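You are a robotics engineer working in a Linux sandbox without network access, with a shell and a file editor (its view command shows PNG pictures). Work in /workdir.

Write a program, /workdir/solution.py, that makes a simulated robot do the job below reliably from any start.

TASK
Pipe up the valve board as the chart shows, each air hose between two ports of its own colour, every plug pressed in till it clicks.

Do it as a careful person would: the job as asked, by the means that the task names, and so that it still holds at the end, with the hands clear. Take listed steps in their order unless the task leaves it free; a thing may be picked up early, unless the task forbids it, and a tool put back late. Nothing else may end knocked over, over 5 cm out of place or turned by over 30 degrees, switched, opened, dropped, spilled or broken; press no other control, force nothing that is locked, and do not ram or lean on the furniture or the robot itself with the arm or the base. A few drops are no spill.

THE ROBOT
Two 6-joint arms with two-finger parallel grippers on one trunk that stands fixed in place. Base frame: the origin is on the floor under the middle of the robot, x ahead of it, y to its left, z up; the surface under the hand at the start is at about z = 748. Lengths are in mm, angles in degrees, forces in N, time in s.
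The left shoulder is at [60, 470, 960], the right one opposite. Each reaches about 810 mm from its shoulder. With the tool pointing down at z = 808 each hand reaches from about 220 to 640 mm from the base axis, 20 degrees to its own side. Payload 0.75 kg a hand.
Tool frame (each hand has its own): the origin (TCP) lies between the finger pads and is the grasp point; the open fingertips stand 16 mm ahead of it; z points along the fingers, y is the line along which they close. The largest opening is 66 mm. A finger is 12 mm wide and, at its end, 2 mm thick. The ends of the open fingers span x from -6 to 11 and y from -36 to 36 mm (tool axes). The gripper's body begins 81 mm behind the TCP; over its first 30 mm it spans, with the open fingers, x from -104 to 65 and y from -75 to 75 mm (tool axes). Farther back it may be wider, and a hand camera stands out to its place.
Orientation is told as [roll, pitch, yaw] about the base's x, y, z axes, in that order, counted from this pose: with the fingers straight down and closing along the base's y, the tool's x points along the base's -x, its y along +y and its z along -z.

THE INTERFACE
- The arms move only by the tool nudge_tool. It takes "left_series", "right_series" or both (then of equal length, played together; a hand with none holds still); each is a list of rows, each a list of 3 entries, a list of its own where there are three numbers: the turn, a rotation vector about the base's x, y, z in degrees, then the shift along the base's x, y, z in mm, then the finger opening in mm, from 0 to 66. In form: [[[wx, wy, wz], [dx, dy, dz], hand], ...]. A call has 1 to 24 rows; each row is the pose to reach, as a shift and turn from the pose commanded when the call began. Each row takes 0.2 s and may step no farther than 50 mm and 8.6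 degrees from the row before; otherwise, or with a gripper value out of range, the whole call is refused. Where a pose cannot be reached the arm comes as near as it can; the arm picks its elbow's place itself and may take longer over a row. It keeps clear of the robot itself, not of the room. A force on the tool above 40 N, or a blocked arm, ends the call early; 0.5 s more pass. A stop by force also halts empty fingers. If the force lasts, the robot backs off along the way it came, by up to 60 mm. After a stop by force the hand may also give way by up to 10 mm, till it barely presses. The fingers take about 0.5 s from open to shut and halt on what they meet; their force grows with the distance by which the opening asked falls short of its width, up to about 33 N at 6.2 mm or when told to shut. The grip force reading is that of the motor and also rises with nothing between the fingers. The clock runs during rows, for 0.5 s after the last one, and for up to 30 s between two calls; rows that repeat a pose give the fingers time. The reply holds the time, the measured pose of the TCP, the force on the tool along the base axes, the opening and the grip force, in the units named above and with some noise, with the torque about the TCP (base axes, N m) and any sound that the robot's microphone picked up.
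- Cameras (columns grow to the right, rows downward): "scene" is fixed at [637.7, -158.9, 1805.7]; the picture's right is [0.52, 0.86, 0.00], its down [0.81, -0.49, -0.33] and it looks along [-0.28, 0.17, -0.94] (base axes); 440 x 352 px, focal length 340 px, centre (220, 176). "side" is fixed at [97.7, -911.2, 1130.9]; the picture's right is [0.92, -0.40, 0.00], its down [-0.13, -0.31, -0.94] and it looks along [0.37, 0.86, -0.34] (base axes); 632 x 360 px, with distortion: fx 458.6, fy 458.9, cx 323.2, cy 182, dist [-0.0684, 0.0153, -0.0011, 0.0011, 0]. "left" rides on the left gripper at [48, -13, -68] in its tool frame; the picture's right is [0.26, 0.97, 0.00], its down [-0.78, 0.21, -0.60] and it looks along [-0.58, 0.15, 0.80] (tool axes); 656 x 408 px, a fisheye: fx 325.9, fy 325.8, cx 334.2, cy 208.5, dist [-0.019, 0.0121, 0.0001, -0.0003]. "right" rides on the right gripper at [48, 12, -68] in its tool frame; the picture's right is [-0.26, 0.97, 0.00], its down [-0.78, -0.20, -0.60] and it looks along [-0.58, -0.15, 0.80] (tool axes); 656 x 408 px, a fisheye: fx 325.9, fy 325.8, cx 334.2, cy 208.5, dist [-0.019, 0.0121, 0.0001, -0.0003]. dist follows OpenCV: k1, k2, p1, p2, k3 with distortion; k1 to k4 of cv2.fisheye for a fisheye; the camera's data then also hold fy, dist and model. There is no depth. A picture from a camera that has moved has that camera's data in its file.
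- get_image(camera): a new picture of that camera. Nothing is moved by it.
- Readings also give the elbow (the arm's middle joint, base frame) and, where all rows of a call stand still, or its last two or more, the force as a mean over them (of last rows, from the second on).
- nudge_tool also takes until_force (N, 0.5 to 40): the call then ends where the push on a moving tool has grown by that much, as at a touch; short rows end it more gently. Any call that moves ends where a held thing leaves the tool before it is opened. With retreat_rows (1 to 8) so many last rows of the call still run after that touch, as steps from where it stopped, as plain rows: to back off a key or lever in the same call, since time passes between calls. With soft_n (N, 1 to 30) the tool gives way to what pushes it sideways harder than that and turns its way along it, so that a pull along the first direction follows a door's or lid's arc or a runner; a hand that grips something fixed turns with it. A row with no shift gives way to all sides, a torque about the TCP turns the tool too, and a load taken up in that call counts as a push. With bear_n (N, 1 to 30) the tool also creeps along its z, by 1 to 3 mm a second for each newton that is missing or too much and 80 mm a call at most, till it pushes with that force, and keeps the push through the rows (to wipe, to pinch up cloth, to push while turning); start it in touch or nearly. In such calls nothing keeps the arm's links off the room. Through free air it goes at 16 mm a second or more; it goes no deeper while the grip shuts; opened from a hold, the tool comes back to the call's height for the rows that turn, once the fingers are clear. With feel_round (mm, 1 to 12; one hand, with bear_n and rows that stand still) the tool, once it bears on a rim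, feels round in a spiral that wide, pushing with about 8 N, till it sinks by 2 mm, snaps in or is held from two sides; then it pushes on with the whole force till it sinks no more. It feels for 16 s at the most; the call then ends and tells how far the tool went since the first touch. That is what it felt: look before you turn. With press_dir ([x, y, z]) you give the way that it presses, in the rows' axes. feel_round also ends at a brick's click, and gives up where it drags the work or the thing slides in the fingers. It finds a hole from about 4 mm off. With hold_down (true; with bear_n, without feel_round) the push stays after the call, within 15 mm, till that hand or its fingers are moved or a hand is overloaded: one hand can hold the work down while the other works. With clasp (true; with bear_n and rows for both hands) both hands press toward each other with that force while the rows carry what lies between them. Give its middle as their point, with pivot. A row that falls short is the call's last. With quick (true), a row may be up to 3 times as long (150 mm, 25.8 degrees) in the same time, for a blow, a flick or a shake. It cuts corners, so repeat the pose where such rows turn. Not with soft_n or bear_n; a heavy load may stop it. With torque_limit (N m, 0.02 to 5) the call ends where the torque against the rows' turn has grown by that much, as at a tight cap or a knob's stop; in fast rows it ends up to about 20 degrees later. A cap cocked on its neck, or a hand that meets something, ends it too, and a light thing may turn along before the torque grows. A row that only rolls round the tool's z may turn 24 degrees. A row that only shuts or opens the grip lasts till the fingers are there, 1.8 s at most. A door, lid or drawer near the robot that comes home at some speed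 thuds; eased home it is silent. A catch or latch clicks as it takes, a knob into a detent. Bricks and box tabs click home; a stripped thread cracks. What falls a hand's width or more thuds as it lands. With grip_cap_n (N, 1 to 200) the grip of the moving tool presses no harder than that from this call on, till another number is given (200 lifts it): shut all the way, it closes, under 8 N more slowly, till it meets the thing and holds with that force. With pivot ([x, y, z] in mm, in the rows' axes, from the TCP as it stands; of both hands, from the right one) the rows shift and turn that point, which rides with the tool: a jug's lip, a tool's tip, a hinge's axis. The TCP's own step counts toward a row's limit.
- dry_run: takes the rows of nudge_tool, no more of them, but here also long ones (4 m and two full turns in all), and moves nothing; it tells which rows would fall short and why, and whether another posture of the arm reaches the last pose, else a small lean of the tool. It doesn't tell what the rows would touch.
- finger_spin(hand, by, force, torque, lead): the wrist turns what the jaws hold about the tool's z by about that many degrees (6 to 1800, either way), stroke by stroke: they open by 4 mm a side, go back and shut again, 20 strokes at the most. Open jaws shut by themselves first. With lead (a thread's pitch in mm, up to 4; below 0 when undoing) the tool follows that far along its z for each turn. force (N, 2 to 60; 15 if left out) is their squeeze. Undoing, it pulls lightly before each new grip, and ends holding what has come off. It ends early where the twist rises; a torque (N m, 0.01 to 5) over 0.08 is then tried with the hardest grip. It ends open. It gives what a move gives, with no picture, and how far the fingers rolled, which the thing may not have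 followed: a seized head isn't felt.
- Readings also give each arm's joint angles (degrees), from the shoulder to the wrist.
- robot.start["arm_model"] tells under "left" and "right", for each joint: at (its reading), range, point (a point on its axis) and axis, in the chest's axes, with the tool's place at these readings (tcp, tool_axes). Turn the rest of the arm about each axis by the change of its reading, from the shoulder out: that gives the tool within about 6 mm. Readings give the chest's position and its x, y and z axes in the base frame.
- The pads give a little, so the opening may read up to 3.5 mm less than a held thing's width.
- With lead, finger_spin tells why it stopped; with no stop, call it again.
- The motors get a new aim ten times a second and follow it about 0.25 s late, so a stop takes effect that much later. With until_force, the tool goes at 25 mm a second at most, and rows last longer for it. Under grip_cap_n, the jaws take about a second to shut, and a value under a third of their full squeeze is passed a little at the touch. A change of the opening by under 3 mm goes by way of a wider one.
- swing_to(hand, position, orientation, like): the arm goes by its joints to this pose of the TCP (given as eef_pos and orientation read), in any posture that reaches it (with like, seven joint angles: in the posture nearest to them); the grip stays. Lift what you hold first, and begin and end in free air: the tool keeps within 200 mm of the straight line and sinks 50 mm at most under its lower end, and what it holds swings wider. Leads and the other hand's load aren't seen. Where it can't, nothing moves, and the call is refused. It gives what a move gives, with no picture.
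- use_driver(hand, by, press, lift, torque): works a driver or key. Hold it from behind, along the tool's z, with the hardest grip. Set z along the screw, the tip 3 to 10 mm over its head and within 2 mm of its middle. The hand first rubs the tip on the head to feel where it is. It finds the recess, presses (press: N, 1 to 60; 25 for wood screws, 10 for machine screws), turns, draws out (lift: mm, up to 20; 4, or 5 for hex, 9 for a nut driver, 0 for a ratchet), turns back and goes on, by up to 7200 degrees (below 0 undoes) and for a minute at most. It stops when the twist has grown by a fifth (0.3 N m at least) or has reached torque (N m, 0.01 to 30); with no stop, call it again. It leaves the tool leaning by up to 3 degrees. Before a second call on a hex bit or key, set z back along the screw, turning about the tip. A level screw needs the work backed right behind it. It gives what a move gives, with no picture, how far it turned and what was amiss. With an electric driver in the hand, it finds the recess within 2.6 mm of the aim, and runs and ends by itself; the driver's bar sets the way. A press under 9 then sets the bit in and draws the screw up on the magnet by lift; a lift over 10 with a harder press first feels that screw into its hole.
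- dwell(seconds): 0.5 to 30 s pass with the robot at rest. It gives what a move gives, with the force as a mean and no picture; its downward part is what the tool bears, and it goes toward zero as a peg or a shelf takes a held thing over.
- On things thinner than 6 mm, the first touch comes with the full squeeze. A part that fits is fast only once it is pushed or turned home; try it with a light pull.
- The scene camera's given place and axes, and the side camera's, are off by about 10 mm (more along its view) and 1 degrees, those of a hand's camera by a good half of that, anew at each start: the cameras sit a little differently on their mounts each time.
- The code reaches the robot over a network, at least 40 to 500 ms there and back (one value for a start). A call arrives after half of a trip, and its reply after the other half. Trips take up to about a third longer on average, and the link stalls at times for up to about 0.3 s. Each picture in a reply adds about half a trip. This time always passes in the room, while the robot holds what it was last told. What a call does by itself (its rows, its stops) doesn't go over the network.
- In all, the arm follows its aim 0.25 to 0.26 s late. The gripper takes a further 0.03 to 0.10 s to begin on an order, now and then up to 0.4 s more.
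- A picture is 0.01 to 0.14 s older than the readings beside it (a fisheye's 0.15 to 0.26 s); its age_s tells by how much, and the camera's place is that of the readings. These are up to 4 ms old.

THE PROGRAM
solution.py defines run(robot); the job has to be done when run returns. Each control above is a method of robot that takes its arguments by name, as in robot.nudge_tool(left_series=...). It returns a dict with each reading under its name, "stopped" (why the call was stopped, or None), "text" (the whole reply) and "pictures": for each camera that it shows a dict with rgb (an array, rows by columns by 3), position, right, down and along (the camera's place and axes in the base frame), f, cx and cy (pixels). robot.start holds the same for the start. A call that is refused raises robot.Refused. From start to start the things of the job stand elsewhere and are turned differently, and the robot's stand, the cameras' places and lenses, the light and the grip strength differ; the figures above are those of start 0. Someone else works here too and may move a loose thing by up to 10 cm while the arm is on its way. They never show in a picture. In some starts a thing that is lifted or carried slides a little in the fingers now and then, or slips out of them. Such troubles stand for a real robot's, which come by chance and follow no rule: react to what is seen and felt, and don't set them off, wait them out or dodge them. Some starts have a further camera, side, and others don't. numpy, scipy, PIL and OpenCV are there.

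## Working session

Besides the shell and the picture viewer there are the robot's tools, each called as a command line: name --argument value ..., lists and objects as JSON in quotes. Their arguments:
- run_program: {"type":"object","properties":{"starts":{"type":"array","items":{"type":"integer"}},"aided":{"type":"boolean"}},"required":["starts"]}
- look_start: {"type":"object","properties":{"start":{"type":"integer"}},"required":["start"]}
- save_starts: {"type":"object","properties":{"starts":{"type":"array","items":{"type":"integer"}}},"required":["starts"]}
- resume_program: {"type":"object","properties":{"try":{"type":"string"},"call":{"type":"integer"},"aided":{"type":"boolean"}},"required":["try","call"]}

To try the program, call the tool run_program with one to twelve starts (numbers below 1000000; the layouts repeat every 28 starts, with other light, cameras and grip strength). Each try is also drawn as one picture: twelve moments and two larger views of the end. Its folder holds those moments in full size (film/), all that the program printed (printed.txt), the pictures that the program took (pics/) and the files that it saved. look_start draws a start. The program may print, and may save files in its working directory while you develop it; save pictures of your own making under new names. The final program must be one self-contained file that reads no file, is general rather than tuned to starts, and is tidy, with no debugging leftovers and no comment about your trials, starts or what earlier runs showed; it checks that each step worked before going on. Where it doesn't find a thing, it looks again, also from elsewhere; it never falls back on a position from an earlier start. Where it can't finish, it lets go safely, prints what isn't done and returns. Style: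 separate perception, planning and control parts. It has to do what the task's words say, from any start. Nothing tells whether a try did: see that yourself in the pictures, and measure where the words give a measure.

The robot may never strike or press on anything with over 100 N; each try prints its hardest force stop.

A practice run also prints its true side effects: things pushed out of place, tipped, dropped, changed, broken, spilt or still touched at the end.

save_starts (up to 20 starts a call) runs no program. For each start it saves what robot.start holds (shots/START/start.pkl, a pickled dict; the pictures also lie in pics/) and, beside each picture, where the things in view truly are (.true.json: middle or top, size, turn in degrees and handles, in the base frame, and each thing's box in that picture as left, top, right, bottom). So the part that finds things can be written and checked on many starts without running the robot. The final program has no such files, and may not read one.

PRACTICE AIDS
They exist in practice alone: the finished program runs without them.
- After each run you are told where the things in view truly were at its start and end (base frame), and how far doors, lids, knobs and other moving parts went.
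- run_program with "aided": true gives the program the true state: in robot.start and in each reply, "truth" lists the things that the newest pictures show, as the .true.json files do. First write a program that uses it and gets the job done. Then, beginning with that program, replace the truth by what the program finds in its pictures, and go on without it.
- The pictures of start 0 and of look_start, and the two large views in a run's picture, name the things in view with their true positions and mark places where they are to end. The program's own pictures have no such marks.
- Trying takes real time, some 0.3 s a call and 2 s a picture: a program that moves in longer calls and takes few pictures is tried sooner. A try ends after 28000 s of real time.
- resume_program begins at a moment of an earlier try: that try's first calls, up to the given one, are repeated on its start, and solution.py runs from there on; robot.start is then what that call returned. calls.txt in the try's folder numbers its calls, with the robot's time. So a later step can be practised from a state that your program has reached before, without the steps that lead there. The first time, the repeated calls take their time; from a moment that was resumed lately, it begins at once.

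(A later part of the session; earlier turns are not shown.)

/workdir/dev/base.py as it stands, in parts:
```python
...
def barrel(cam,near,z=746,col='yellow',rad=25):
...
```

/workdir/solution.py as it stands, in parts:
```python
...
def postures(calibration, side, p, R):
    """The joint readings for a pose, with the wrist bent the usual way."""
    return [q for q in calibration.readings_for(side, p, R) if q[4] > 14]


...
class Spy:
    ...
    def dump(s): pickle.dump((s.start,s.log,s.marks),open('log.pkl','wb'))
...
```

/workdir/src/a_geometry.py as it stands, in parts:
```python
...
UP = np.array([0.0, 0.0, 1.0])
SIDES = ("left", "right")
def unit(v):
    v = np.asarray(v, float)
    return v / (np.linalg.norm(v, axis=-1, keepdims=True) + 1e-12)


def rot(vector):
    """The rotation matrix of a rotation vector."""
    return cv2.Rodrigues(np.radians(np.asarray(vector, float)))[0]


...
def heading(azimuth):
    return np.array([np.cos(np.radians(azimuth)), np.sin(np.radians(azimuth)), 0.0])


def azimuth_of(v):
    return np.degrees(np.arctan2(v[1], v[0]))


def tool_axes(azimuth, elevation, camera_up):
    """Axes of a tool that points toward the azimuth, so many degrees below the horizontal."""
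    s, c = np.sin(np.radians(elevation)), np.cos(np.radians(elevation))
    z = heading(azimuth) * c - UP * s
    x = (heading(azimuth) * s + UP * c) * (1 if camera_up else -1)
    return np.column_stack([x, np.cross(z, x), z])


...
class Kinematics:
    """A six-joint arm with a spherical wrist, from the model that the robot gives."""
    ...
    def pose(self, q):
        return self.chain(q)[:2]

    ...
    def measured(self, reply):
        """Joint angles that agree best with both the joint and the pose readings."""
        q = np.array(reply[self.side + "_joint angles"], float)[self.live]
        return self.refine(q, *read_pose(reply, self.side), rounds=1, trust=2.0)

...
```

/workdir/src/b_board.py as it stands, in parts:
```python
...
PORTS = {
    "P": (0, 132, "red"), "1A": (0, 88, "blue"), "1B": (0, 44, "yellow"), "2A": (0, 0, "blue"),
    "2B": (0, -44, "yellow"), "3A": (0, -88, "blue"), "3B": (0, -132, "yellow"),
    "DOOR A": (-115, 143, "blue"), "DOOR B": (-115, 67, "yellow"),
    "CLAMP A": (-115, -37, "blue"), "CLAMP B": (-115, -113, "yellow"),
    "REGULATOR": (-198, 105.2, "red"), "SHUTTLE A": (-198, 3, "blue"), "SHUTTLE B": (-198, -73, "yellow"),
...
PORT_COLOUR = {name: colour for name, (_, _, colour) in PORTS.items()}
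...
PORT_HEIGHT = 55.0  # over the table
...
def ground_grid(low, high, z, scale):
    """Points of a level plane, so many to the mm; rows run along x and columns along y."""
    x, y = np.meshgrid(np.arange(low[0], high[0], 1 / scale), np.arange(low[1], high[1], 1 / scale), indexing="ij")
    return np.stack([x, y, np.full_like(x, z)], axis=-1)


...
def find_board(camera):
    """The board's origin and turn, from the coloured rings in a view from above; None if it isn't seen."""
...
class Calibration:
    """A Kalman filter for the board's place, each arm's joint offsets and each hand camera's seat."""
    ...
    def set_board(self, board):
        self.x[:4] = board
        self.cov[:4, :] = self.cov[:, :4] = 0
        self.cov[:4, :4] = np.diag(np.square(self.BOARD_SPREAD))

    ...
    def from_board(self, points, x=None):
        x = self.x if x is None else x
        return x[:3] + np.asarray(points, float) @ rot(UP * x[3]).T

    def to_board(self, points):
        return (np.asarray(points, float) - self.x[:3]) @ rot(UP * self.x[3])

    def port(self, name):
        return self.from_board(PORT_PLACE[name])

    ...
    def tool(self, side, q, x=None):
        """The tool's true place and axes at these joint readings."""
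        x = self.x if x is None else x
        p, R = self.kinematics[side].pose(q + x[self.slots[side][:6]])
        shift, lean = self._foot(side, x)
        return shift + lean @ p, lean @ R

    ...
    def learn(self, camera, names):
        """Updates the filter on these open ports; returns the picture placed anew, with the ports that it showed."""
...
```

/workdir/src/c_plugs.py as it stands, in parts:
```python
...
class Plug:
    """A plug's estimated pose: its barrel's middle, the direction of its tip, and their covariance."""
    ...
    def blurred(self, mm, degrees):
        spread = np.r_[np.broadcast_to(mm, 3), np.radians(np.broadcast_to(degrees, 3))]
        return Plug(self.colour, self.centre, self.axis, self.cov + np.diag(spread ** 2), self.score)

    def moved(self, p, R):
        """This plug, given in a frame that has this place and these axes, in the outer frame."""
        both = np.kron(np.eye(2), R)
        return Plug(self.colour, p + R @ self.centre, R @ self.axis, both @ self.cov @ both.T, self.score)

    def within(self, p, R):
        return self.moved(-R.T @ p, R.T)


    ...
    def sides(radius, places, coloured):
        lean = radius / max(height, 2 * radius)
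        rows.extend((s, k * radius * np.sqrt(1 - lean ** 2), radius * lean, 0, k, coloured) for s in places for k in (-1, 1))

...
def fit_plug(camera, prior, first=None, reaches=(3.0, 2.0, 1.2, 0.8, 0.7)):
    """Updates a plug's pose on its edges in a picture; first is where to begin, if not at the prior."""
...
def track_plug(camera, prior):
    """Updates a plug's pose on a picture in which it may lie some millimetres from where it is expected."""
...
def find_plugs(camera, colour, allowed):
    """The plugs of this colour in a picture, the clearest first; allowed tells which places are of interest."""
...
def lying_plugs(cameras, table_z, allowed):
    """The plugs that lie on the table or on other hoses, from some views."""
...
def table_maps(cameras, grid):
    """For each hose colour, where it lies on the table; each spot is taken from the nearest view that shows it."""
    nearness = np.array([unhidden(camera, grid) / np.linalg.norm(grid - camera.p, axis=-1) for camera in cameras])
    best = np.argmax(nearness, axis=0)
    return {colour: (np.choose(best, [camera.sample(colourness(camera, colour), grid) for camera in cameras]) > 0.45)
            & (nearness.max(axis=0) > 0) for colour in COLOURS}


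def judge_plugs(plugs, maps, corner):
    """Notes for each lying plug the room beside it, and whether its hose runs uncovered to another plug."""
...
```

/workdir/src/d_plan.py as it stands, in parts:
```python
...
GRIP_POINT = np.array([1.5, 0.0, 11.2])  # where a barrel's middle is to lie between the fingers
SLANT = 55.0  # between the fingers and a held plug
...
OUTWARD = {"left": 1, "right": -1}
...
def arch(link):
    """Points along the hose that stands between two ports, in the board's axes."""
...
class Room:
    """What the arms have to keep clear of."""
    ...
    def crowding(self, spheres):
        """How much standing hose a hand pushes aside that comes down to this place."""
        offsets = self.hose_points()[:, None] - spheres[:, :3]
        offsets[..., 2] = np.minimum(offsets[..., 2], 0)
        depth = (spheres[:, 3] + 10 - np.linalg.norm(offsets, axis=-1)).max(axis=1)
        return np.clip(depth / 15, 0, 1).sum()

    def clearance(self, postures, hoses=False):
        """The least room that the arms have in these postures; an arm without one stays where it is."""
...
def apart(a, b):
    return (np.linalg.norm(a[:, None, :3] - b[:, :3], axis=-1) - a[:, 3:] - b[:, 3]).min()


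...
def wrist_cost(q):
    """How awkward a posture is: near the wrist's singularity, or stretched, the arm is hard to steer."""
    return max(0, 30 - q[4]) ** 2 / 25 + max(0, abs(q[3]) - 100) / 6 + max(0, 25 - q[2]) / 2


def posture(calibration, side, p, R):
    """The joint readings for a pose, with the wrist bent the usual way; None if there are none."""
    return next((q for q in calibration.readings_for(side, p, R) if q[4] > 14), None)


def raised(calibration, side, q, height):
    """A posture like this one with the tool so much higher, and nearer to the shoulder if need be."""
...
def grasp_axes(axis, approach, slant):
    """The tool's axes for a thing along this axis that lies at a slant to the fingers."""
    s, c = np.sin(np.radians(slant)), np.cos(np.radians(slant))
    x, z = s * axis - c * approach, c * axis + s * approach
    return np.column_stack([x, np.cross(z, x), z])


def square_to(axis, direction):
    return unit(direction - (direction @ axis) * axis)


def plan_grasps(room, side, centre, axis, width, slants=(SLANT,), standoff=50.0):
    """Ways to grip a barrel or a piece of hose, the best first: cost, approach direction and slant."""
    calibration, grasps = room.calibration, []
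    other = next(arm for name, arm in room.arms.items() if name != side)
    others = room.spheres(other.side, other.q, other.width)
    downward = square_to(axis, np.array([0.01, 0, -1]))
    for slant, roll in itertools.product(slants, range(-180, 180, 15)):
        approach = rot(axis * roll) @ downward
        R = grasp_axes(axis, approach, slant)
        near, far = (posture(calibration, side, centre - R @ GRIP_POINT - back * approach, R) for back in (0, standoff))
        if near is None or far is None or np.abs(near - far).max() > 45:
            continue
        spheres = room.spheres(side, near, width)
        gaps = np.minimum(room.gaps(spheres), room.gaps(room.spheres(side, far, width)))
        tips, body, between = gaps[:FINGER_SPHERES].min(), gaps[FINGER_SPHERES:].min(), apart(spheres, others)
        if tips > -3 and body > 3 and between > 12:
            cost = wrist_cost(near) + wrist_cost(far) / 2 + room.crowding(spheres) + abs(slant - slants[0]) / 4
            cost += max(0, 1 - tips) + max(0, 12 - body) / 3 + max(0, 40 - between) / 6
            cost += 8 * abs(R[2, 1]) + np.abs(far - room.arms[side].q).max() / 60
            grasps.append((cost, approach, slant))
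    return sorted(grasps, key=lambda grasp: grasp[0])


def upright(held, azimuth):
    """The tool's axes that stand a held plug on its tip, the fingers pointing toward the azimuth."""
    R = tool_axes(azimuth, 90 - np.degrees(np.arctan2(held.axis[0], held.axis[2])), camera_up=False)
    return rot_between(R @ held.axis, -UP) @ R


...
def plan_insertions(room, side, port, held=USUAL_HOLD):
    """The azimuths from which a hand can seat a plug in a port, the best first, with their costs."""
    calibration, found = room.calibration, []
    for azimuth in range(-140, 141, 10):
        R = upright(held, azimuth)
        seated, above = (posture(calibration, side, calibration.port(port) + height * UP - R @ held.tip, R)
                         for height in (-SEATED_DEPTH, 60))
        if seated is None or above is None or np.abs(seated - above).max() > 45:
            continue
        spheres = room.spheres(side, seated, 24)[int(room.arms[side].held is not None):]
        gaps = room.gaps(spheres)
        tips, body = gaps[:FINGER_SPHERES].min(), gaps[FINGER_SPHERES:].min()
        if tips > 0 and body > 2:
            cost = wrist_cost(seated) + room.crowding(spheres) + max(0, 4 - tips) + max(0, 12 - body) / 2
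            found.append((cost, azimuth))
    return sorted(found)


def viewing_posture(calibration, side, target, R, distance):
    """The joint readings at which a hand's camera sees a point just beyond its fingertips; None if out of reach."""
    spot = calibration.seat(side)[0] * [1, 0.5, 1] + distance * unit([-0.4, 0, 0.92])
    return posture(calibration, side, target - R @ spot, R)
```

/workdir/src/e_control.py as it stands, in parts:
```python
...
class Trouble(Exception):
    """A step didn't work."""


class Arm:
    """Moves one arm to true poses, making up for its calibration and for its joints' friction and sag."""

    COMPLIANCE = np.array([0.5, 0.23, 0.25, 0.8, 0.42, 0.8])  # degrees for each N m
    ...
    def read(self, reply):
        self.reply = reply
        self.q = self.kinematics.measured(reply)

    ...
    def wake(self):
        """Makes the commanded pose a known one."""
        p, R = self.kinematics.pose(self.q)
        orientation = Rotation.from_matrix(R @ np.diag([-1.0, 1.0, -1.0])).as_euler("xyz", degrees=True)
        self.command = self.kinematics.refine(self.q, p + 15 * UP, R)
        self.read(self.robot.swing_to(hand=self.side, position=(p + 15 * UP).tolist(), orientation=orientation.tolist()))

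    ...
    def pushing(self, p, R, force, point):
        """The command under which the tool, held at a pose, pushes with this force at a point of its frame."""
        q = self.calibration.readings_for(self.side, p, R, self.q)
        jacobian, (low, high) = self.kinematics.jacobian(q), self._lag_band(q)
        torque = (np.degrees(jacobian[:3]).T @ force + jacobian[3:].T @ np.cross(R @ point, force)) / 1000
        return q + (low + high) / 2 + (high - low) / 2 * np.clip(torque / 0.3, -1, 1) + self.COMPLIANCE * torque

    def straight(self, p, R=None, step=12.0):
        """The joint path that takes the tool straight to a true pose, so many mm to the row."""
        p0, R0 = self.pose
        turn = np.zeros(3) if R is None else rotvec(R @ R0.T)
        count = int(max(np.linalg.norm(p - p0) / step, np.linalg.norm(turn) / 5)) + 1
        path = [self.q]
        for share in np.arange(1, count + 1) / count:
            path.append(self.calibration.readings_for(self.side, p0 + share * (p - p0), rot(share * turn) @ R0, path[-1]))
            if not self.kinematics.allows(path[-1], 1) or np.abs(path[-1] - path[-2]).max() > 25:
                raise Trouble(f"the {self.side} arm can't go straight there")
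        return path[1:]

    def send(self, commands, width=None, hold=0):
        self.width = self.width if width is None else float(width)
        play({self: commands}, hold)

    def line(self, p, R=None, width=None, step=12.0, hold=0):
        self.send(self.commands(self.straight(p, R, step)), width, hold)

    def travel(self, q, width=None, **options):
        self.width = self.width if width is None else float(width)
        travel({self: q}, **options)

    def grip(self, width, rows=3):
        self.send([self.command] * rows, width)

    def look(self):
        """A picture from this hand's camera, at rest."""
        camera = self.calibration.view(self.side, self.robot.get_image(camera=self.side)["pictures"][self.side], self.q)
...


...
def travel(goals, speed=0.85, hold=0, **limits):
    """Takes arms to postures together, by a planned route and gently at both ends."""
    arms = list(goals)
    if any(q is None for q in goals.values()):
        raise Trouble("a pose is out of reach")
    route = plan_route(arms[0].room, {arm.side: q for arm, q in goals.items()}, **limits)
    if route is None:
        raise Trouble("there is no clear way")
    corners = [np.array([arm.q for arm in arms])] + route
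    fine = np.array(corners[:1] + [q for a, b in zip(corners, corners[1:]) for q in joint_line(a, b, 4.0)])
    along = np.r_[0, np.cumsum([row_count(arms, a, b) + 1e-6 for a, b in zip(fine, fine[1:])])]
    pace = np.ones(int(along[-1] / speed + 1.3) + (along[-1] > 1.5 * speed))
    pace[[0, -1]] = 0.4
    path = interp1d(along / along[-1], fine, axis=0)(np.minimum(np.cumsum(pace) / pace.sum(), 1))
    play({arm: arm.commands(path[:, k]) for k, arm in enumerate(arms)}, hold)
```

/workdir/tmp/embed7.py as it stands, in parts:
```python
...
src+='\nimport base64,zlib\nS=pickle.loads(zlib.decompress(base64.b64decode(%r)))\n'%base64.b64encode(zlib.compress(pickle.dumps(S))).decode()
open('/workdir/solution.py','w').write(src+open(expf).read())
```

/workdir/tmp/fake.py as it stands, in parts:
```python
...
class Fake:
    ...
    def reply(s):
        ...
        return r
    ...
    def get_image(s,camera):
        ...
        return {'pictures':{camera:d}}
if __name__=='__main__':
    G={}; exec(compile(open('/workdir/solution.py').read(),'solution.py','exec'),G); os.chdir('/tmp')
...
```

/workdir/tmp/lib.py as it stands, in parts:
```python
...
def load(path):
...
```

```bash
cd /workdir && python3 - <<'E'
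import json,glob,numpy as np
B=np.load('/workdir/tmp/boards.npy')
for s in range(28):
    th={}
    for f in glob.glob(f'/workdir/shots/{s}/pics/000_*.true.json'):
        for t in json.load(open(f))['things']: th[str(t['centre'])]=t
    b=B[s]
    hs=[t for t in th.values() if 'air hose' in t['name']]
    L=max([t for t in hs if t['centre'][1]>b[1]],key=lambda t:t['centre'][0]); R=max([t for t in hs if t['centre'][1]<b[1]],key=lambda t:t['centre'][0])
    print(s,b[[0,1,3]].round(0),L['name'][0],L['centre'][:2],R['name'][0],R['centre'][:2],len(hs))
E
```

```text
0 [529. -62.  -0.] b [612.0, 321.0] b [409.0, -410.0] 6
1 [590. -66.  -2.] b [597.0, 345.0] b [458.0, -398.0] 6
2 [532.  65.  -2.] b [621.0, 402.0] b [402.0, -329.0] 6
3 [516. -34.  -0.] b [612.0, 314.0] b [468.0, -423.0] 6
4 [539. -34.  -2.] b [559.0, 332.0] b [457.0, -419.0] 6
5 [549.  -3.  -0.] b [575.0, 352.0] b [439.0, -392.0] 6
6 [527.  -7.   0.] b [551.0, 386.0] b [437.0, -347.0] 6
7 [531. -54.   2.] b [605.0, 331.0] b [519.0, -425.0] 6
8 [523. -27.  -1.] b [604.0, 299.0] b [384.0, -337.0] 6
9 [527. -38.   1.] b [549.0, 308.0] b [409.0, -390.0] 6
10 [506.  48.   1.] b [568.0, 390.0] b [435.0, -285.0] 6
11 [604. -78.   1.] b [685.0, 246.0] b [463.0, -449.0] 6
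12 [531. -36.   1.] b [605.0, 250.0] b [462.0, -407.0] 6
13 [515. -93.  -2.] b [633.0, 251.0] b [397.0, -510.0] 6
14 [529. -46.   1.] b [585.0, 321.0] b [357.0, -398.0] 6
15 [530. -33.   2.] b [575.0, 288.0] b [500.0, -387.0] 6
16 [522. -65.  -5.] b [603.0, 347.0] b [394.0, -443.0] 6
17 [573. -13.  -0.] b [704.0, 350.0] b [498.0, -402.0] 6
18 [540. -38.  -0.] b [510.0, 326.0] b [456.0, -392.0] 6
19 [ 587. -139.   -5.] b [668.0, 317.0] b [459.0, -500.0] 6
20 [530. -67.  -2.] b [676.0, 310.0] b [422.0, -409.0] 6
21 [529.  44.  -1.] b [568.0, 460.0] b [493.0, -313.0] 6
22 [544. -66.  -0.] b [577.0, 352.0] b [474.0, -401.0] 6
23 [541. -11.  -4.] b [586.0, 341.0] b [482.0, -377.0] 6
24 [ 583. -108.    3.] b [680.0, 254.0] b [475.0, -502.0] 6
25 [543. -98.  -2.] b [627.0, 258.0] b [448.0, -494.0] 6
26 [538.  -8.  -1.] b [592.0, 341.0] b [451.0, -369.0] 6
27 [524. -47.  -0.] b [599.0, 342.0] b [435.0, -418.0] 6
```

```bash
cd /workdir && python3 - <<'E'
import re
s=open('src/d_plan.py').read()
i=s.index('def viewing_posture')
s=s[:i]+'''def viewing_posture(room, side, target, distance, orientations, gaze=24.0):
    """The handiest posture from which a hand's camera sees a point, so many degrees off the way its fingers point."""
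    calibration = room.calibration
    spot = calibration.seat(side)[0] * [1, 0.5, 1] + distance * rot([0, -gaze, 0])[:, 2]
    options = [posture(calibration, side, target - R @ spot, R) for R in orientations]
    costs = [(wrist_cost(q) + np.abs(q - room.arms[side].q).max() / 60 + rank / 2, rank)
             for rank, q in enumerate(options) if q is not None and room.clearance({side: q}) > 12]
    return options[min(costs)[1]] if costs else None


def within_reach(calibration, side, p, R):
    """The posture for this pose, or for the nearest one toward the arm's shoulder that is handy."""
    shoulder = calibration.kinematics[side].pivots[1]
    for back in range(0, 300, 25):
        q = posture(calibration, side, p + back * unit((shoulder - p) * [1, 1, 0]), R)
        if q is not None and q[2] > 20:
            return q
    return None


def resting_posture(calibration, side):
    return posture(calibration, side, np.array([300, OUTWARD[side] * 380, 1040.0]), tool_axes(-OUTWARD[side] * 40, 70, False))


def waiting_posture(room, side, port, busy):
    """Where a hand holds the other end of a hose that goes into this port, clear of the other arm's postures."""
    calibration, arm = room.calibration, room.arms[side]
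    centre = calibration.port(port)
    homeward = azimuth_of(calibration.kinematics[side].pivots[1] - centre)
    taken = np.vstack([room.spheres(arm.other.side, q, 40) for q in busy])
    options = []
    for turn, distance, height in itertools.product((0, -30, 30, -60, 60), (130, 170), (140, 190)):
        p = centre + distance * heading(homeward + turn) + height * UP
        q = posture(calibration, side, p, tool_axes(homeward + turn / 2 + 180, 55, False))
        if q is not None:
            spheres = room.spheres(side, q, arm.width)
            cost = wrist_cost(q) + room.crowding(spheres) + max(0, 70 - apart(spheres, taken)) / 5
            options.append((cost + abs(turn) / 30 + np.hypot(distance, height) / 40, q))
    return min(options, key=lambda option: option[0], default=(0, None))[1]
'''
s=s.replace("range(-180, 180, 15)","range(-180, 180, 10)")
open('src/d_plan.py','w').write(s)
E
cat > src/f_skills.py <<'E'


# ======================================================================================
# Control: the skills
# ======================================================================================

# Views of the board for the calibration, for the left hand: place over the board, azimuth, elevation, camera up.
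TOUR = (((-90, 60, 170), -30, 80, False), ((-60, 70, 100), -60, 60, True), ((-80, 70, 100), -100, 55, True),
        ((-130, 40, 70), -90, 42, False), ((-150, 10, 70), -10, 42, False), ((-70, 60, 80), -25, 42, False))
HOSE_GRIP = 55.0  # how far behind a barrel's middle a hose is held


def rest(*arms):
    travel({arm: resting_posture(arm.calibration, arm.side) for arm in arms})


def calibrate(arm):
    calibration, out = arm.calibration, OUTWARD[arm.side]
    for (x, y, z), azimuth, elevation, camera_up in TOUR:
        q = within_reach(calibration, arm.side, calibration.from_board([x, out * y, z]), tool_axes(out * azimuth, elevation, camera_up))
        if q is not None:
            arm.travel(q, hold=2)
            view = calibration.learn(arm.look(), PORTS)
            say(arm.side, 'ports', len(view.ports))  #DEV


def survey(arm):
    """The plugs that lie on this arm's side of the board."""
    calibration, out = arm.calibration, OUTWARD[arm.side]
    orientations = [tool_axes(-out * azimuth, elevation, True) for elevation in (60, 45) for azimuth in (10, 30, 50)]
    views = []
    for x in (-230, -90, 50):
        q = viewing_posture(arm.room, arm.side, calibration.from_board([x, out * 300, -PORT_HEIGHT]), 250, orientations, gaze=40)
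        if q is not None:
            arm.travel(q, width=66, hold=1)
            views.append(arm.look())
    plugs = lying_plugs(views, calibration.table_z, lambda points: out * calibration.to_board(points)[:, 1] > 185)
    corner = calibration.from_board([-400, out * 420, 0])[:2] - [0, 280]
    judge_plugs(plugs, table_maps(views, ground_grid(corner, corner + [680, 560], calibration.table_z + 5, 1)), corner)
    for p in plugs: say('  lying', p.colour, p.centre, round(azimuth_of(p.axis)), 'score %.2f' % p.score, p.room, p.uncovered)  #DEV
    return plugs


def sight(view, plug, mm=1.0, degrees=1.0):
    """A plug's pose after one more picture, also if it has moved a little."""
    seen = track_plug(view, plug.blurred(mm, degrees))
    if seen.score < 0.3:
        nearby = find_plugs(view, plug.colour, lambda points: np.linalg.norm(points - plug.centre, axis=1) < 35)
        seen = max([seen] + [fit_plug(view, plug.blurred(8, 8), other) for other in nearby[:2]], key=lambda found: found.score)
    say('  sight', seen.centre, seen.axis, 'moved', seen.centre - plug.centre, 'score %.2f' % seen.score, 'truth', truth_near(seen))  #DEV
    if seen.score < 0.2:
        raise Trouble(f"the {plug.colour} plug isn't where it was")
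    return seen


def reach(arm, p, R, width=None, step=8.0, tolerance=0.8):
    """Goes straight to a pose, and once more if the tool came to rest off it."""
    arm.line(p, R, width, step)
    miss = p - arm.pose[0]
    if np.linalg.norm(miss) > tolerance:
        arm.line(p + 0.5 * miss, R, step=step)
    say('  reach miss', miss, p - arm.pose[0])  #DEV


def refit_hold(arm, view):
    """Updates where the held plug lies between the fingers."""
    held = arm.held
    prior = Plug(held.colour, held.centre, held.axis).blurred((4, 1, 4), (1, 2, 1))
    seen = track_plug(view, prior.moved(*view.tool)).within(*view.tool)
    say('  hold', seen.centre, np.degrees(np.arctan2(seen.axis[:2], seen.axis[2])), 'tip', seen.tip, 'score %.2f' % seen.score, 'w', arm.opening)  #DEV
    if seen.score > 0.1:
        arm.held = seen


def close_on(arm, plug, by_hose):
    """Shuts the fingers and notes what they hold."""
    arm.grip(0, rows=4)
    say('  closed', arm.opening, arm.reply[arm.side + '_finger_force'])  #DEV
    if not (2 < arm.opening < 8 if by_hose else 9 < arm.opening < 16):
        arm.grip(30)
        raise Trouble(f"the {arm.side} hand missed the {plug.colour} hose")
    held = plug.within(*arm.pose)
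    arm.held, arm.by_hose = Plug(plug.colour, held.centre * [1, 0, 1], held.axis * [1, 0, 1]), by_hose
    if not by_hose:
        refit_hold(arm, arm.look())


def pick(arm, plug, grasp):
    """Grips a lying plug by its barrel."""
    _, approach, slant = grasp
    width = float(np.clip(9 + 2 * plug.room, 19, 26))
    R = grasp_axes(plug.axis, approach, slant)
    arm.travel(arm.posture(plug.centre - R @ GRIP_POINT - 50 * approach, R), width=44, hold=2)
    plug = sight(arm.look(), plug, (4, 4, 0.5), (4, 4, 1))
    approach = square_to(plug.axis, approach)
    R = grasp_axes(plug.axis, approach, slant)
    reach(arm, plug.centre - R @ GRIP_POINT - 14 * approach, R, width)
    arm.line(plug.centre - R @ GRIP_POINT + approach, R, step=4)
    say('  at plug', plug.within(*arm.pose).centre, 'F', arm.reply[arm.side + '_contact_force'])  #DEV
    close_on(arm, plug, by_hose=False)


def lift(arm):
    """Raises a hose from where it lies, straight up at first."""
    arm.line(arm.pose[0] + 30 * UP)
    arm.travel(raised(arm.calibration, arm.side, arm.q, 270))


def present(arm):
    """Holds a hose up for the other hand; returns about where its free plug hangs."""
    out = OUTWARD[arm.side]
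    place, azimuth = np.array([340, out * 110, 1270.0]), -out * 60
    arm.travel(arm.posture(place, tool_axes(azimuth, 52, False)), speed=0.6)
    return place + 80 * heading(azimuth) - 270 * UP


def level_orientations(azimuths):
    return [tool_axes(azimuth, 90 - SLANT, False) for azimuth in azimuths]


def find_hanging(arm, colour, expected):
    """Looks for a plug that hangs about there, from two sides."""
    def near(points):
        return (np.linalg.norm(points[:, :2] - expected[:2], axis=1) < 190) & (np.abs(points[:, 2] - expected[2]) < 130)

    inward = -OUTWARD[arm.side]
    for azimuths in ((70, 55, 85), (25, 40, 100)):
        arm.travel(viewing_posture(arm.room, arm.side, expected, 260, level_orientations(inward * np.array(azimuths)), gaze=32), width=66, hold=2)
        view = arm.look()
        plugs = find_plugs(view, colour, near)
        for p in plugs: say('  hanging', p.centre, p.axis, 'score %.2f' % p.score, 'rel', p.centre - arm.other.pose[0], 'truth', truth_near(p))  #DEV
        if plugs:
            return plugs[0]
    raise Trouble(f"no {colour} plug hangs there")


def still(arm, plug):
    """Watches a hanging plug till it has stopped swinging."""
    for _ in range(8):
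        before, plug = plug, sight(arm.look(), plug, 3, 2)
        if np.linalg.norm(plug.centre - before.centre) < 1.0:
            return plug
        arm.robot.dwell(seconds=1.3)
    return plug


def take(arm, plug, by_hose):
    """Grips a hanging plug by its barrel, or by the hose behind it."""
    def target():
        return plug.centre - (HOSE_GRIP * plug.axis if by_hose else 0)

    grasps = plan_grasps(arm.room, arm.side, target(), plug.axis, 44)
    if not grasps:
        raise Trouble(f"the {arm.side} hand can't get at the plug")
    _, approach, slant = grasps[0]
    azimuth = azimuth_of(approach)
    arm.travel(viewing_posture(arm.room, arm.side, plug.centre, 170, level_orientations(azimuth + np.array([45, -45, 30, -30]))), hold=2)
    plug = still(arm, sight(arm.look(), plug, 3, 3))
    approach = square_to(plug.axis, approach)
    R = grasp_axes(plug.axis, approach, slant)
    arm.travel(arm.posture(target() - R @ GRIP_POINT - 50 * approach, R), width=50, hold=2)
    plug = sight(arm.look(), plug)
    approach = square_to(plug.axis, approach)
    R = grasp_axes(plug.axis, approach, slant)
    reach(arm, target() - R @ GRIP_POINT + (8 if by_hose else 1) * approach, R, 36)
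    close_on(arm, plug, by_hose)


def withdraw(arm, backward):
    """Opens the fingers and takes them away from what they held."""
    arm.held = None
    arm.grip(26)
    p, R = arm.pose
    arm.line(p + 24 * backward + 4 * UP, R, step=8)
    arm.line(p + 24 * backward - 60 * R[:, 2] + 15 * UP, R, step=20)


def hover(arm, port, azimuth):
    """Brings the held plug over a port and looks; returns where the port's mouth is for this arm."""
    calibration = arm.calibration
    R = upright(arm.held, azimuth)
    arm.line(calibration.port(port) + 14 * UP - R @ arm.held.tip, R, step=8, hold=2)
    view = calibration.learn(arm.look(), [name for name in PORTS if name not in arm.room.seated])
    refit_hold(arm, view)
    p, R = arm.pose
    mouth = p + R @ view.tool[1].T @ (calibration.port(port) - view.tool[0])
    say('  hover', port, azimuth, 'ports', view.ports, 'local', mouth - calibration.port(port), 'q', arm.q)  #DEV
    return mouth


def tip_of(arm):
    return arm.held.moved(*arm.pose).tip


def push(arm, spot, R, force, rows=2):
    """Pushes the held plug down with a force, its tip over a spot; returns how deep the tip is."""
    tip = np.r_[spot[:2], tip_of(arm)[2] - np.sign(force)]
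    arm.send([arm.pushing(tip - R @ arm.held.tip, R, -force * UP, arm.held.tip)] * rows)
    say('  push', force, 'tip', tip_of(arm) - spot, 'F', arm.reply[arm.side + '_contact_force'], 'w', arm.opening, arm.heard)  #DEV
    return spot[2] - tip_of(arm)[2]


def enter(arm, mouth, azimuth):
    """Finds the port's bore with the plug's tip; returns the spot at which it went in."""
    R, ahead, aside = upright(arm.held, azimuth), heading(azimuth), heading(azimuth + 90)
    for a, b in ((0, 0), (2, 0), (-2, 0), (0, 2), (0, -2), (4, 0), (-4, 0), (2, 2), (2, -2), (-2, 2), (-2, -2)):
        spot = mouth + a * ahead + b * aside
        if tip_of(arm)[2] < mouth[2] + 3:
            arm.line(arm.pose[0] + (mouth[2] + 5 - tip_of(arm)[2]) * UP, R, step=4)
        reach(arm, spot + 3 * UP - R @ arm.held.tip, R, step=4, tolerance=0.5)
        arm.line(spot - 2 * UP - R @ arm.held.tip, R, step=2)
        say('  try', a, b, 'tip', tip_of(arm) - spot)  #DEV
        if max(push(arm, spot, R, force) for force in (4, 7)) > 4:
            return np.r_[tip_of(arm)[:2], mouth[2]]
    raise Trouble("the plug doesn't find the port's bore")


def seat(arm, port, azimuth):
    """Presses the held plug into a port till it clicks, tries it with a light pull and lets go."""
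    spot = enter(arm, hover(arm, port, azimuth), azimuth)
    R = upright(arm.held, azimuth)
    for force in (11, 14, 17, 20, 23):
        depth = push(arm, spot, R, force)
        if "snap" in arm.heard:
            break
    if push(arm, spot, R, -6) < depth - 5 or depth < 8:
        raise Trouble(f"the plug didn't click into {port}")
    push(arm, spot, R, 0, rows=1)
    arm.room.seated.add(port)
    withdraw(arm, -heading(azimuth))
E
cat > src/g_job.py <<'E'


# ======================================================================================
# The job
# ======================================================================================

LINKS = [("2A", "DOOR A"), ("2B", "DOOR B"), ("1B", "SHUTTLE B"), ("1A", "SHUTTLE A"), ("3A", "CLAMP A"), ("3B", "CLAMP B"), ("P", "REGULATOR")]


class Job:
    def __init__(self, robot):
        self.calibration = Calibration(robot.start, {side: Kinematics(robot.start, side) for side in SIDES})
        self.room = Room(self.calibration)
        self.arms = {side: Arm(robot, side, self.room) for side in SIDES}

    def prepare(self):
        calibration, (left, right) = self.calibration, self.arms.values()
        views = [calibration.view(arm.side, arm.robot.start["pictures"][arm.side], arm.q) for arm in (right, left)]
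        calibration.set_board(find_board(views[0]))
        for view in views:
            calibration.learn(view, PORTS)
        for arm in (left, right):
            arm.wake()
        rest(left)
        for arm in (right, left):
            calibrate(arm)
            rest(arm)
        say('calibrated', calibration.x[:4])  #DEV

    def fetch(self, colour, side):
        arm = self.arms[side]
        options = []
        for plug in survey(arm):
            grasps = plan_grasps(self.room, side, plug.centre, plug.axis, 22, (SLANT, 65, 45)) if plug.colour == colour else []
            if grasps:
                options.append((grasps[0][0] + 20 * (not plug.uncovered) + 2 * max(0, 8 - plug.room) - 5 * plug.score, plug, grasps[0]))
        if not options:
            raise Trouble(f"no {colour} plug to be had")
        cost, plug, grasp = min(options, key=lambda option: option[0])
        say('pick', cost, plug.centre, grasp)  #DEV
        pick(arm, plug, grasp)
        lift(arm)
        return arm

    def go_seat(self, arm, port):
        options = plan_insertions(self.room, arm.side, port, arm.held)
        if not options:
            raise Trouble(f"the {arm.side} hand can't reach {port}")
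        azimuth = options[0][1]
        say('seat', arm.side, port, options[:3])  #DEV
        R = upright(arm.held, azimuth)
        above, seated = (arm.posture(self.calibration.port(port) + height * UP - R @ arm.held.tip, R) for height in (55, 0))
        goals = {arm: above}
        if arm.other.held is not None:
            goals[arm.other] = waiting_posture(self.room, arm.other.side, port, [above, seated])
        travel(goals, speed=0.6, tether=300 if arm.other.held is not None else np.inf)
        snap(arm.robot)  #DEV
        seat(arm, port, azimuth)

    def pipe(self, link, side, ports):
        arm = self.fetch(PORT_COLOUR[link[0]], side)
        other = arm.other
        plug = find_hanging(other, arm.held.colour, present(arm))
        snap(arm.robot)  #DEV
        take(other, plug, by_hose=False)
        self.go_seat(arm, ports[0])
        rest(arm)
        self.go_seat(other, ports[1])
        self.room.arches[link] = arch(link)
        rest(other)
        snap(arm.robot)  #DEV
E
cat > src/x_dev.py <<'E'


# ---- development only ----
import pickle, time, traceback, os
np.set_printoptions(precision=2,suppress=True,linewidth=220)
SPY=None
def say(*a):
    if SPY: print('[%d %.0fs]'%(SPY.n,SPY.t),*a,file=SPY.f,flush=True)
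def snap(robot):
    robot.get_image(camera='scene')
    if 'side' in robot.start['pictures']: robot.get_image(camera='side')
def truth_near(p):
    if not SPY or not SPY.truth: return None
    t=SPY.truth; t=t['things'] if isinstance(t,dict) else t
    t=[x for x in t if x['name']==p.colour+' hose plug']
    if not t: return None
    x=min(t,key=lambda x:np.linalg.norm(x['centre']-p.centre)); return (x['centre']-p.centre-9*p.axis).round(1).tolist(),x.get('tilt')
class Spy:
    def __init__(s,robot,replay=None):
        s.r=robot; s.start=robot.start; s.Refused=robot.Refused; s.n=0; s.f=open('log.txt','w'); s.truth=robot.start.get('truth'); s.t=0; s.out=open('log.pkl','wb'); s.old=[]
        if replay:
            f=open(f'/workdir/runs/{replay[0]}/log.pkl','rb'); s.start=pickle.load(f); s.old=[pickle.load(f) for _ in range(replay[1])]
        pickle.dump(s.start,s.out)
    def __getattr__(s,name):
        def call(**kw):
            if s.n<len(s.old):
                n0,kw0,r=s.old[s.n]; assert n0==name,(s.n,n0,name); pickle.dump((name,kw0,r),s.out)
                r=dict(r,pictures={k:dict(p,rgb=cv2.imdecode(p['rgb'],1)) for k,p in r.get('pictures',{}).items()})
            else:
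                r=getattr(s.r,name)(**kw)
                pickle.dump((name,kw,dict(r,pictures={k:dict(p,rgb=cv2.imencode('.png',p['rgb'])[1]) for k,p in r.get('pictures',{}).items()})),s.out)
            s.out.flush(); s.n+=1; s.t=r.get('time_s',s.t)
            if r.get('truth'): s.truth=r['truth']
            if 'text' in r and name!='get_image':
                extra=[l for l in r['text'].split('\n') if l and not l.startswith(('left','right','chest','time_s','stops so far'))]
                if extra: say('   TEXT',extra)
            return r
        return call
def state(job):
    os.makedirs('state',exist_ok=True)
    pickle.dump(dict(x=job.calibration.x,cov=job.calibration.cov,seated=job.room.seated,arches=job.room.arches,arms={k:{n:(v.__dict__ if isinstance(v,Plug) else v) for n,v in a.__dict__.items() if n in('command','width','held','by_hose')} for k,a in job.arms.items()}),open('state/%d.pkl'%SPY.n,'wb'))
def run(robot):
    global SPY
    SPY=robot=Spy(robot,globals().get('REPLAY'))
    try: main(robot)
    except Exception: say(traceback.format_exc())
    say('END cpu %.0f'%time.process_time())
E
cat > src/x_exp.py <<'E'
def main(robot):
    job=Job(robot); job.prepare(); state(job)
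    st=int(os.getcwd().split('start')[-1]) if 'start' in os.getcwd() else 0
    plans=[[(("2A","DOOR A"),'left',("DOOR A","2A")),(("2B","DOOR B"),'right',("2B","DOOR B"))],
           [(("1B","SHUTTLE B"),'left',("1B","SHUTTLE B")),(("3A","CLAMP A"),'right',("3A","CLAMP A"))],
           [(("P","REGULATOR"),'left',("P","REGULATOR")),(("3B","CLAMP B"),'right',("3B","CLAMP B"))]][st%3]
    for p in plans:
        job.pipe(*p); state(job)
E
cat > build.sh <<'E'
#!/bin/bash
# build.sh dev [extra files] | final
cd /workdir/src
if [ "$1" = final ]; then cat a_geometry.py b_board.py c_plugs.py d_plan.py e_control.py f_skills.py g_job.py | grep -v '#DEV' > ../solution.py
else shift; cat a_geometry.py b_board.py c_plugs.py d_plan.py e_control.py f_skills.py g_job.py x_dev.py "$@" > ../solution.py; fi
python3 -m py_compile ../solution.py && wc -l ../solution.py
E
chmod +x build.sh; mkdir -p old; mv src/x_exp1.py src/x_exp2.py old/; ./build.sh dev x_exp.py
```

```text
1575 ../solution.py
```

```bash
cd /workdir && cat > tmp/fk.py <<'E'
# kinematic dry run of solution.py with stubbed perception
import sys,os,pickle,json,glob,numpy as np,time
sys.path.insert(0,'/workdir/tmp'); from fake import Fake
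def make(st):
    G={}; exec(compile(open('/workdir/solution.py').read(),'solution.py','exec'),G)
    class F(Fake):
        def dwell(s,seconds): return s.reply()
        def reply(s):
            r=Fake.reply(s); r['text']='heard: snap'; r['stopped']=None; r.pop('truth',None)
            for k in s.K:
                a=G['ARMS'].get(k); r[k+'_width']=max(G['THICK'][k],s.w[k])
            return r
    G['ARMS']={}; G['THICK']={'left':12.7,'right':12.7}
    f=F(st,G); truth=f.start.pop('truth'); Plug=G['Plug']; b=np.load('/workdir/tmp/boards.npy')[st]
    def lying(views,z,allowed):
        out=[]
        P=[(t['name'].split()[0],np.array(t['centre']),t['yaw']) for t in truth if 'plug' in t['name']]
        far=max([t for t in truth if t['name']=='blue air hose'],key=lambda t:t['centre'][0])['centre']
        P+=[('blue',np.array([far[0]+d,far[1]-115,747]),0) for d in(-22,22)]+[('yellow',np.array([b[0]+40+d,b[1]-270,747]),0) for d in(-22,22)]
        for c,p,yaw in P:
            ax=G['heading'](yaw-90); ax=ax*np.sign(ax[1]*(b[1]-p[1])); p=p-9*ax; p[2]=z+7
            if allowed(p[None])[0]: out.append(Plug(c,p,ax,score=0.6))
        return out
    def judge(plugs,m,c):
        for p in plugs: p.room=17; p.uncovered=True
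    G['lying_plugs']=lying; G['judge_plugs']=judge; G['table_maps']=lambda *a:None
    G['track_plug']=lambda v,p:Plug(p.colour,p.centre,p.axis,p.cov,0.6)
    def fp(view,colour,allowed):
        ray=view.R@np.array([0,0.07,1]); c=view.p+ray*260
        return [Plug(colour,c,[0.1,0,-1],np.eye(6)*0.01,0.6)]
    G['find_plugs']=fp
    learn=G['Calibration'].learn
    def l2(s,cam,names):
        if cam.rgb.max()>0: return learn(s,cam,names)
        cam=s.place(cam); cam.ports=[]; return cam
    G['Calibration'].learn=l2
    push=G['push']; G['push']=lambda arm,spot,R,force,rows=2:(push(arm,spot,R,0.1*force,rows),11)[1]
    co=G['close_on']
    def co2(arm,plug,by_hose):
        G['THICK'][arm.side]=4.5 if by_hose else 12.7; co(arm,plug,by_hose)
    G['close_on']=co2
    return G,f
if __name__=='__main__':
    for st in map(int,sys.argv[1:]):
        d=f'/tmp/fk/x_start{st}'; os.makedirs(d,exist_ok=True); os.chdir(d); G,f=make(st); t=time.time(); G['run'](f)
        L=open('log.txt').read().splitlines(); print(st,'%.0fs'%(time.time()-t),*[l for l in L if not l.split(']')[-1].startswith('  ') and 'ports' not in l][-12:],sep='\n   ')
E
python3 tmp/fk.py 0 1 2 2>&1 | cut -c1-220
```

```text
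0
   25s
   [163 257s]   push 0.7000000000000001 tip [ 0.16  0.46 -2.79] F [-0.4, -0.6, -0.3] w 12.7 heard: snap
   [164 257s]    TEXT ['heard: snap']
   [164 257s]   push 1.1 tip [-0.56  1.17 -5.29] F [-0.4, -0.6, -0.3] w 12.7 heard: snap
   [165 258s]    TEXT ['heard: snap']
   [165 258s]   push -0.6000000000000001 tip [ 0.05  0.2  -2.63] F [-0.4, -0.6, -0.3] w 12.7 heard: snap
   [166 259s]    TEXT ['heard: snap']
   [166 259s]   push 0.0 tip [ 0.05  0.2  -2.63] F [-0.4, -0.6, -0.3] w 12.7 heard: snap
   [167 260s]    TEXT ['heard: snap']
   [168 261s]    TEXT ['heard: snap']
   [169 263s]    TEXT ['heard: snap']
   [170 267s]    TEXT ['heard: snap']
   [172 267s] END cpu 25
1
   16s
   [94 155s]   push 1.1 tip [-0.05 -0.11 -0.99] F [-0.2, -1.1, -0.3] w 12.7 heard: snap
   [95 156s]    TEXT ['heard: snap']
   [95 156s]   push -0.6000000000000001 tip [0.73 1.4  3.68] F [-0.2, -1.1, -0.3] w 12.7 heard: snap
   [96 156s]    TEXT ['heard: snap']
   [96 156s]   push 0.0 tip [0.39 1.03 3.94] F [-0.2, -1.1, -0.3] w 12.7 heard: snap
   [97 157s]    TEXT ['heard: snap']
   [98 159s]    TEXT ['heard: snap']
   [98 159s] Traceback (most recent call last):
       arm.line(p + 24 * backward - 60 * R[:, 2] + 15 * UP, R, step=20)
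   Trouble: the right arm can't go straight there
   
   [98 159s] END cpu 39
2
   25s
   [164 251s]   push 0.7000000000000001 tip [ 0.1   0.13 -2.3 ] F [-0.2, 0.2, -0.9] w 12.7 heard: snap
   [165 252s]    TEXT ['heard: snap']
   [165 252s]   push 1.1 tip [-0.34  0.9  -4.75] F [-0.2, 0.2, -0.9] w 12.7 heard: snap
   [166 253s]    TEXT ['heard: snap']
   [166 253s]   push -0.6000000000000001 tip [ 0.97 -1.27  2.97] F [-0.2, 0.2, -0.9] w 12.7 heard: snap
   [167 253s]    TEXT ['heard: snap']
   [167 253s]   push 0.0 tip [ 0.57 -0.95  2.45] F [-0.2, 0.2, -0.9] w 12.7 heard: snap
   [168 255s]    TEXT ['heard: snap']
   [169 256s]    TEXT ['heard: snap']
   [170 257s]    TEXT ['heard: snap']
   [171 262s]    TEXT ['heard: snap']
   [173 262s] END cpu 61
```

```bash
cd /workdir && cat > tmp/t7.py <<'E'
exec(open('/workdir/tmp/dv.py').read())
import time
for s in (0,3,9,20):
    start=pickle.load(open(f'/workdir/shots/{s}/start.pkl','rb'))
    K={k:Kinematics(start,k) for k in SIDES}; C=Calibration(start,K)
    V={k:C.view(k,start['pictures'][k],K[k].measured(start)) for k in SIDES}
    C.set_board(find_board(V['right']))
    for k in('right','left'): V[k]=C.learn(V[k],PORTS); V[k].width=66
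    t=time.time()
    out=1; views=[V['left']]
    plugs = lying_plugs(views, C.table_z, lambda points: out * C.to_board(points)[:, 1] > 185)
    corner = C.from_board([-400, out * 420, 0])[:2] - [0, 280]
    judge_plugs(plugs, table_maps(views, ground_grid(corner, corner + [680, 560], C.table_z + 5, 1)), corner)
    print(s,time.time()-t)
    for p in plugs: print('  lying', p.colour, p.centre, round(azimuth_of(p.axis)), 'score %.2f' % p.score, p.room, p.uncovered)
E
python3 tmp/t7.py
```

```text
0 1.2883570194244385
  lying red [297.56 203.26 742.51] -128 score 0.82 17.0 False
  lying red [259.85 231.86 741.98] -131 score 0.78 17.0 False
  lying yellow [503.48 199.77 742.35] -93 score 0.61 2.5 False
  lying yellow [457.32 205.98 743.16] -93 score 0.60 2.5 False
3 1.5443732738494873
  lying red [294.94 223.43 750.06] -119 score 0.73 17.0 False
  lying blue [383.41 232.98 755.31] -55 score 0.59 6.5 False
  lying yellow [511.94 239.78 748.79] -93 score 0.51 2.5 False
  lying yellow [466.45 247.48 749.45] -97 score 0.49 2.5 False
9 1.3416492938995361
  lying red [283.57 175.46 745.46] -84 score 0.76 17.0 True
  lying red [329.07 179.91 744.74] -84 score 0.74 17.0 True
  lying blue [366.63 187.24 744.13] -82 score 0.65 2.5 False
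  lying yellow [493.16 223.98 744.18] -36 score 0.60 2.5 False
  lying yellow [524.87 259.32 746.43] -40 score 0.55 2.5 False
  lying blue [386.79 191.38 747.91] -94 score 0.54 2.5 False
20 1.6663587093353271
  lying red [301.28 182.01 749.6 ] -77 score 0.76 17.0 True
  lying red [256.8 171.  749. ] -74 score 0.75 17.0 True
  lying blue [373.09 227.43 753.13] -74 score 0.45 2.5 False
```

```bash
cd /workdir && python3 - <<'E'
s=open('src/f_skills.py').read()
s=s.replace('''    arm.line(p + 24 * backward + 4 * UP, R, step=8)
    arm.line(p + 24 * backward - 60 * R[:, 2] + 15 * UP, R, step=20)
''','''    arm.line(p + 24 * backward + 4 * UP, R, step=8)
    try:
        arm.line(p + 24 * backward - 60 * R[:, 2] + 15 * UP, R, step=20)
    except Unreachable:
        arm.travel(raised(arm.calibration, arm.side, arm.q, 50))
''')
open('src/f_skills.py','w').write(s)
s=open('src/e_control.py').read()
s=s.replace('''    """A step didn't work."""
''','''    """A step didn't work."""


class Unreachable(Trouble):
    """A move couldn't be planned; nothing has moved."""
''')
s=s.replace('raise Trouble(f"the {self.side} arm can\'t go','raise Unreachable(f"the {self.side} arm can\'t go').replace('raise Trouble("a pose is','raise Unreachable("a pose is').replace('raise Trouble("there is no clear','raise Unreachable("there is no clear')
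open('src/e_control.py','w').write(s)
E
sed -i "s/if not l.split(']')\[-1\].startswith('  ')/if not l.split(']',1)[-1].startswith('  ')/" tmp/fk.py; ./build.sh dev x_exp.py && python3 tmp/fk.py 1 3 4 5 2>&1 | cut -c1-200
```

```text
1582 ../solution.py
1
   26s
   [33 63s] calibrated [576.31 -51.42 793.73   0.07]
   [40 73s] pick 1.070901232171635 [507.84 213.   745.73] (np.float64(4.070901232171635), array([ 0.01,  0.  , -1.  ]), 55.0)
   [64 111s] seat left 1B [(np.float64(0.0), -80), (np.float64(0.003892994567407074), -70), (np.float64(0.9464729727728862), -10)]
   [82 140s] seat right SHUTTLE B [(np.float64(0.0), -70), (np.float64(0.0), -60), (np.float64(0.0), -50)]
   [109 175s] pick -1.4363563620397808 [ 486.31 -290.99  745.73] (np.float64(1.5636436379602192), array([ 0.01,  0.  , -1.  ]), 55.0)
   [133 207s] seat right 3A [(np.float64(0.0), 70), (np.float64(0.0), 80), (np.float64(0.0), 90)]
   [150 233s] seat left CLAMP A [(np.float64(2.9441626247026216), -80), (np.float64(5.738448091447424), -90), (np.float64(7.046391072119896), -30)]
   [169 253s] END cpu 24
3
   27s
   [34 64s] calibrated [530.32 -43.78 799.07   0.25]
   [41 74s] pick 3.5358401730373643 [363.48 219.28 751.07] (np.float64(6.535840173037364), array([-0.15, -0.06, -0.99]), 55.0)
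   [67 115s] seat left DOOR A [(np.float64(0.0), -140), (np.float64(0.0), -130), (np.float64(0.0), -120)]
   [84 141s] seat right 2A [(np.float64(0.0), -20), (np.float64(0.0), -10), (np.float64(0.0), 0)]
   [112 184s] pick -1.4987601298890185 [ 533.9  -313.37  751.07] (np.float64(1.5012398701109815), array([ 0.01,  0.  , -1.  ]), 55.0)
   [135 217s] seat right 2B [(np.float64(0.0), -10), (np.float64(0.0), 70), (np.float64(0.0), 80)]
   [152 244s] seat left DOOR B [(np.float64(0.0), -10), (np.float64(0.0), 0), (np.float64(0.0), 10)]
   [172 268s] END cpu 47
4
   28s
   [34 63s] calibrated [529.46 -51.15 795.58   1.23]
   [41 73s] pick 0.9169299874191315 [469.06 225.95 747.58] (np.float64(3.9169299874191315), array([ 0.01,  0.  , -1.  ]), 55.0)
   [66 112s] seat left 1B [(np.float64(0.0), -80), (np.float64(0.0), 0), (np.float64(0.7612535664398089), -70)]
   [83 139s] seat right SHUTTLE B [(np.float64(0.0), -80), (np.float64(0.0), -70), (np.float64(0.0), -60)]
   [113 186s] pick -1.3048349569780395 [ 457.87 -307.8   747.58] (np.float64(1.6951650430219605), array([ 0.01,  0.  , -1.  ]), 55.0)
   [137 221s] seat right 3A [(np.float64(0.0), 70), (np.float64(0.0), 80), (np.float64(0.0), 90)]
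   [153 246s] seat left CLAMP A [(np.float64(4.354963057849505), -80), (np.float64(6.07913747226543), -30), (np.float64(6.3462676873074315), -90)]
   [172 266s] END cpu 71
5
   25s
   [34 63s] calibrated [538.6    2.86 789.89  -0.6 ]
   [41 73s] pick 0.29919330745638506 [308.02 287.09 741.89] (np.float64(3.299193307456385), array([ 0., -0., -1.]), 55.0)
   [66 108s] seat left P [(np.float64(0.0), -100), (np.float64(0.0), -90), (np.float64(0.0), -80)]
   [83 134s] seat right REGULATOR [(np.float64(1.1357119348696183), 110), (np.float64(1.731328021344726), 120), (np.float64(2.992563126757261), 100)]
   [109 164s] pick 0.5475823169394838 [ 303.33 -264.69  741.89] (np.float64(3.547582316939484), array([ 0.01,  0.  , -1.  ]), 55.0)
   [134 205s] seat right 3B [(np.float64(0.0), -40), (np.float64(0.0), -30), (np.float64(0.0), -20)]
   [152 236s] seat left CLAMP B [(np.float64(0.8210897300067401), -20), (np.float64(2.87938841461318), -30), (np.float64(4.215457652036635), -80)]
   [171 258s] END cpu 92
```

```bash
cd /workdir && python3 - <<'E'
s=open('src/d_plan.py').read()
s=s.replace('''            found.append((cost, azimuth))''','''            found.append((float(cost) + abs(azimuth + 70 * OUTWARD[side]) / 40, azimuth))''')
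open('src/d_plan.py','w').write(s)
s=open('src/g_job.py').read()
s=s.replace('''        self.go_seat(other, ports[1])
        self.room.arches[link] = arch(link)
''','''        self.room.arches[link] = arch(link)
        self.go_seat(other, ports[1])
''')
open('src/g_job.py','w').write(s)
E
./build.sh dev x_exp.py && python3 tmp/fk.py 0 2>&1 | cut -c1-200
```

```text
1582 ../solution.py
0
   28s
   [34 64s] calibrated [534.36 -50.24 792.31   0.42]
   [41 74s] pick 0.6598247923440663 [385.56 231.86 744.31] (np.float64(3.6598247923440663), array([ 0.01, -0.  , -1.  ]), 55.0)
   [66 112s] seat left DOOR A [(0.363485312214434, -80), (0.5, -90), (0.75, -100)]
   [82 135s] seat right 2A [(1.1768860757775015, 80), (1.3156892355031573, 70), (3.39432155001078, 90)]
   [110 176s] pick -1.5899067714536366 [ 590.78 -341.32  744.31] (np.float64(1.4100932285463634), array([ 0.01,  0.  , -1.  ]), 55.0)
   [134 211s] seat right 2B [(0.0, 70), (0.25, 80), (1.8222019421921793, 60)]
   [150 236s] seat left DOOR B [(1.9392432471386631, -10), (2.5977870621082784, 0), (3.0244322152810863, -20)]
   [169 257s] END cpu 25
```

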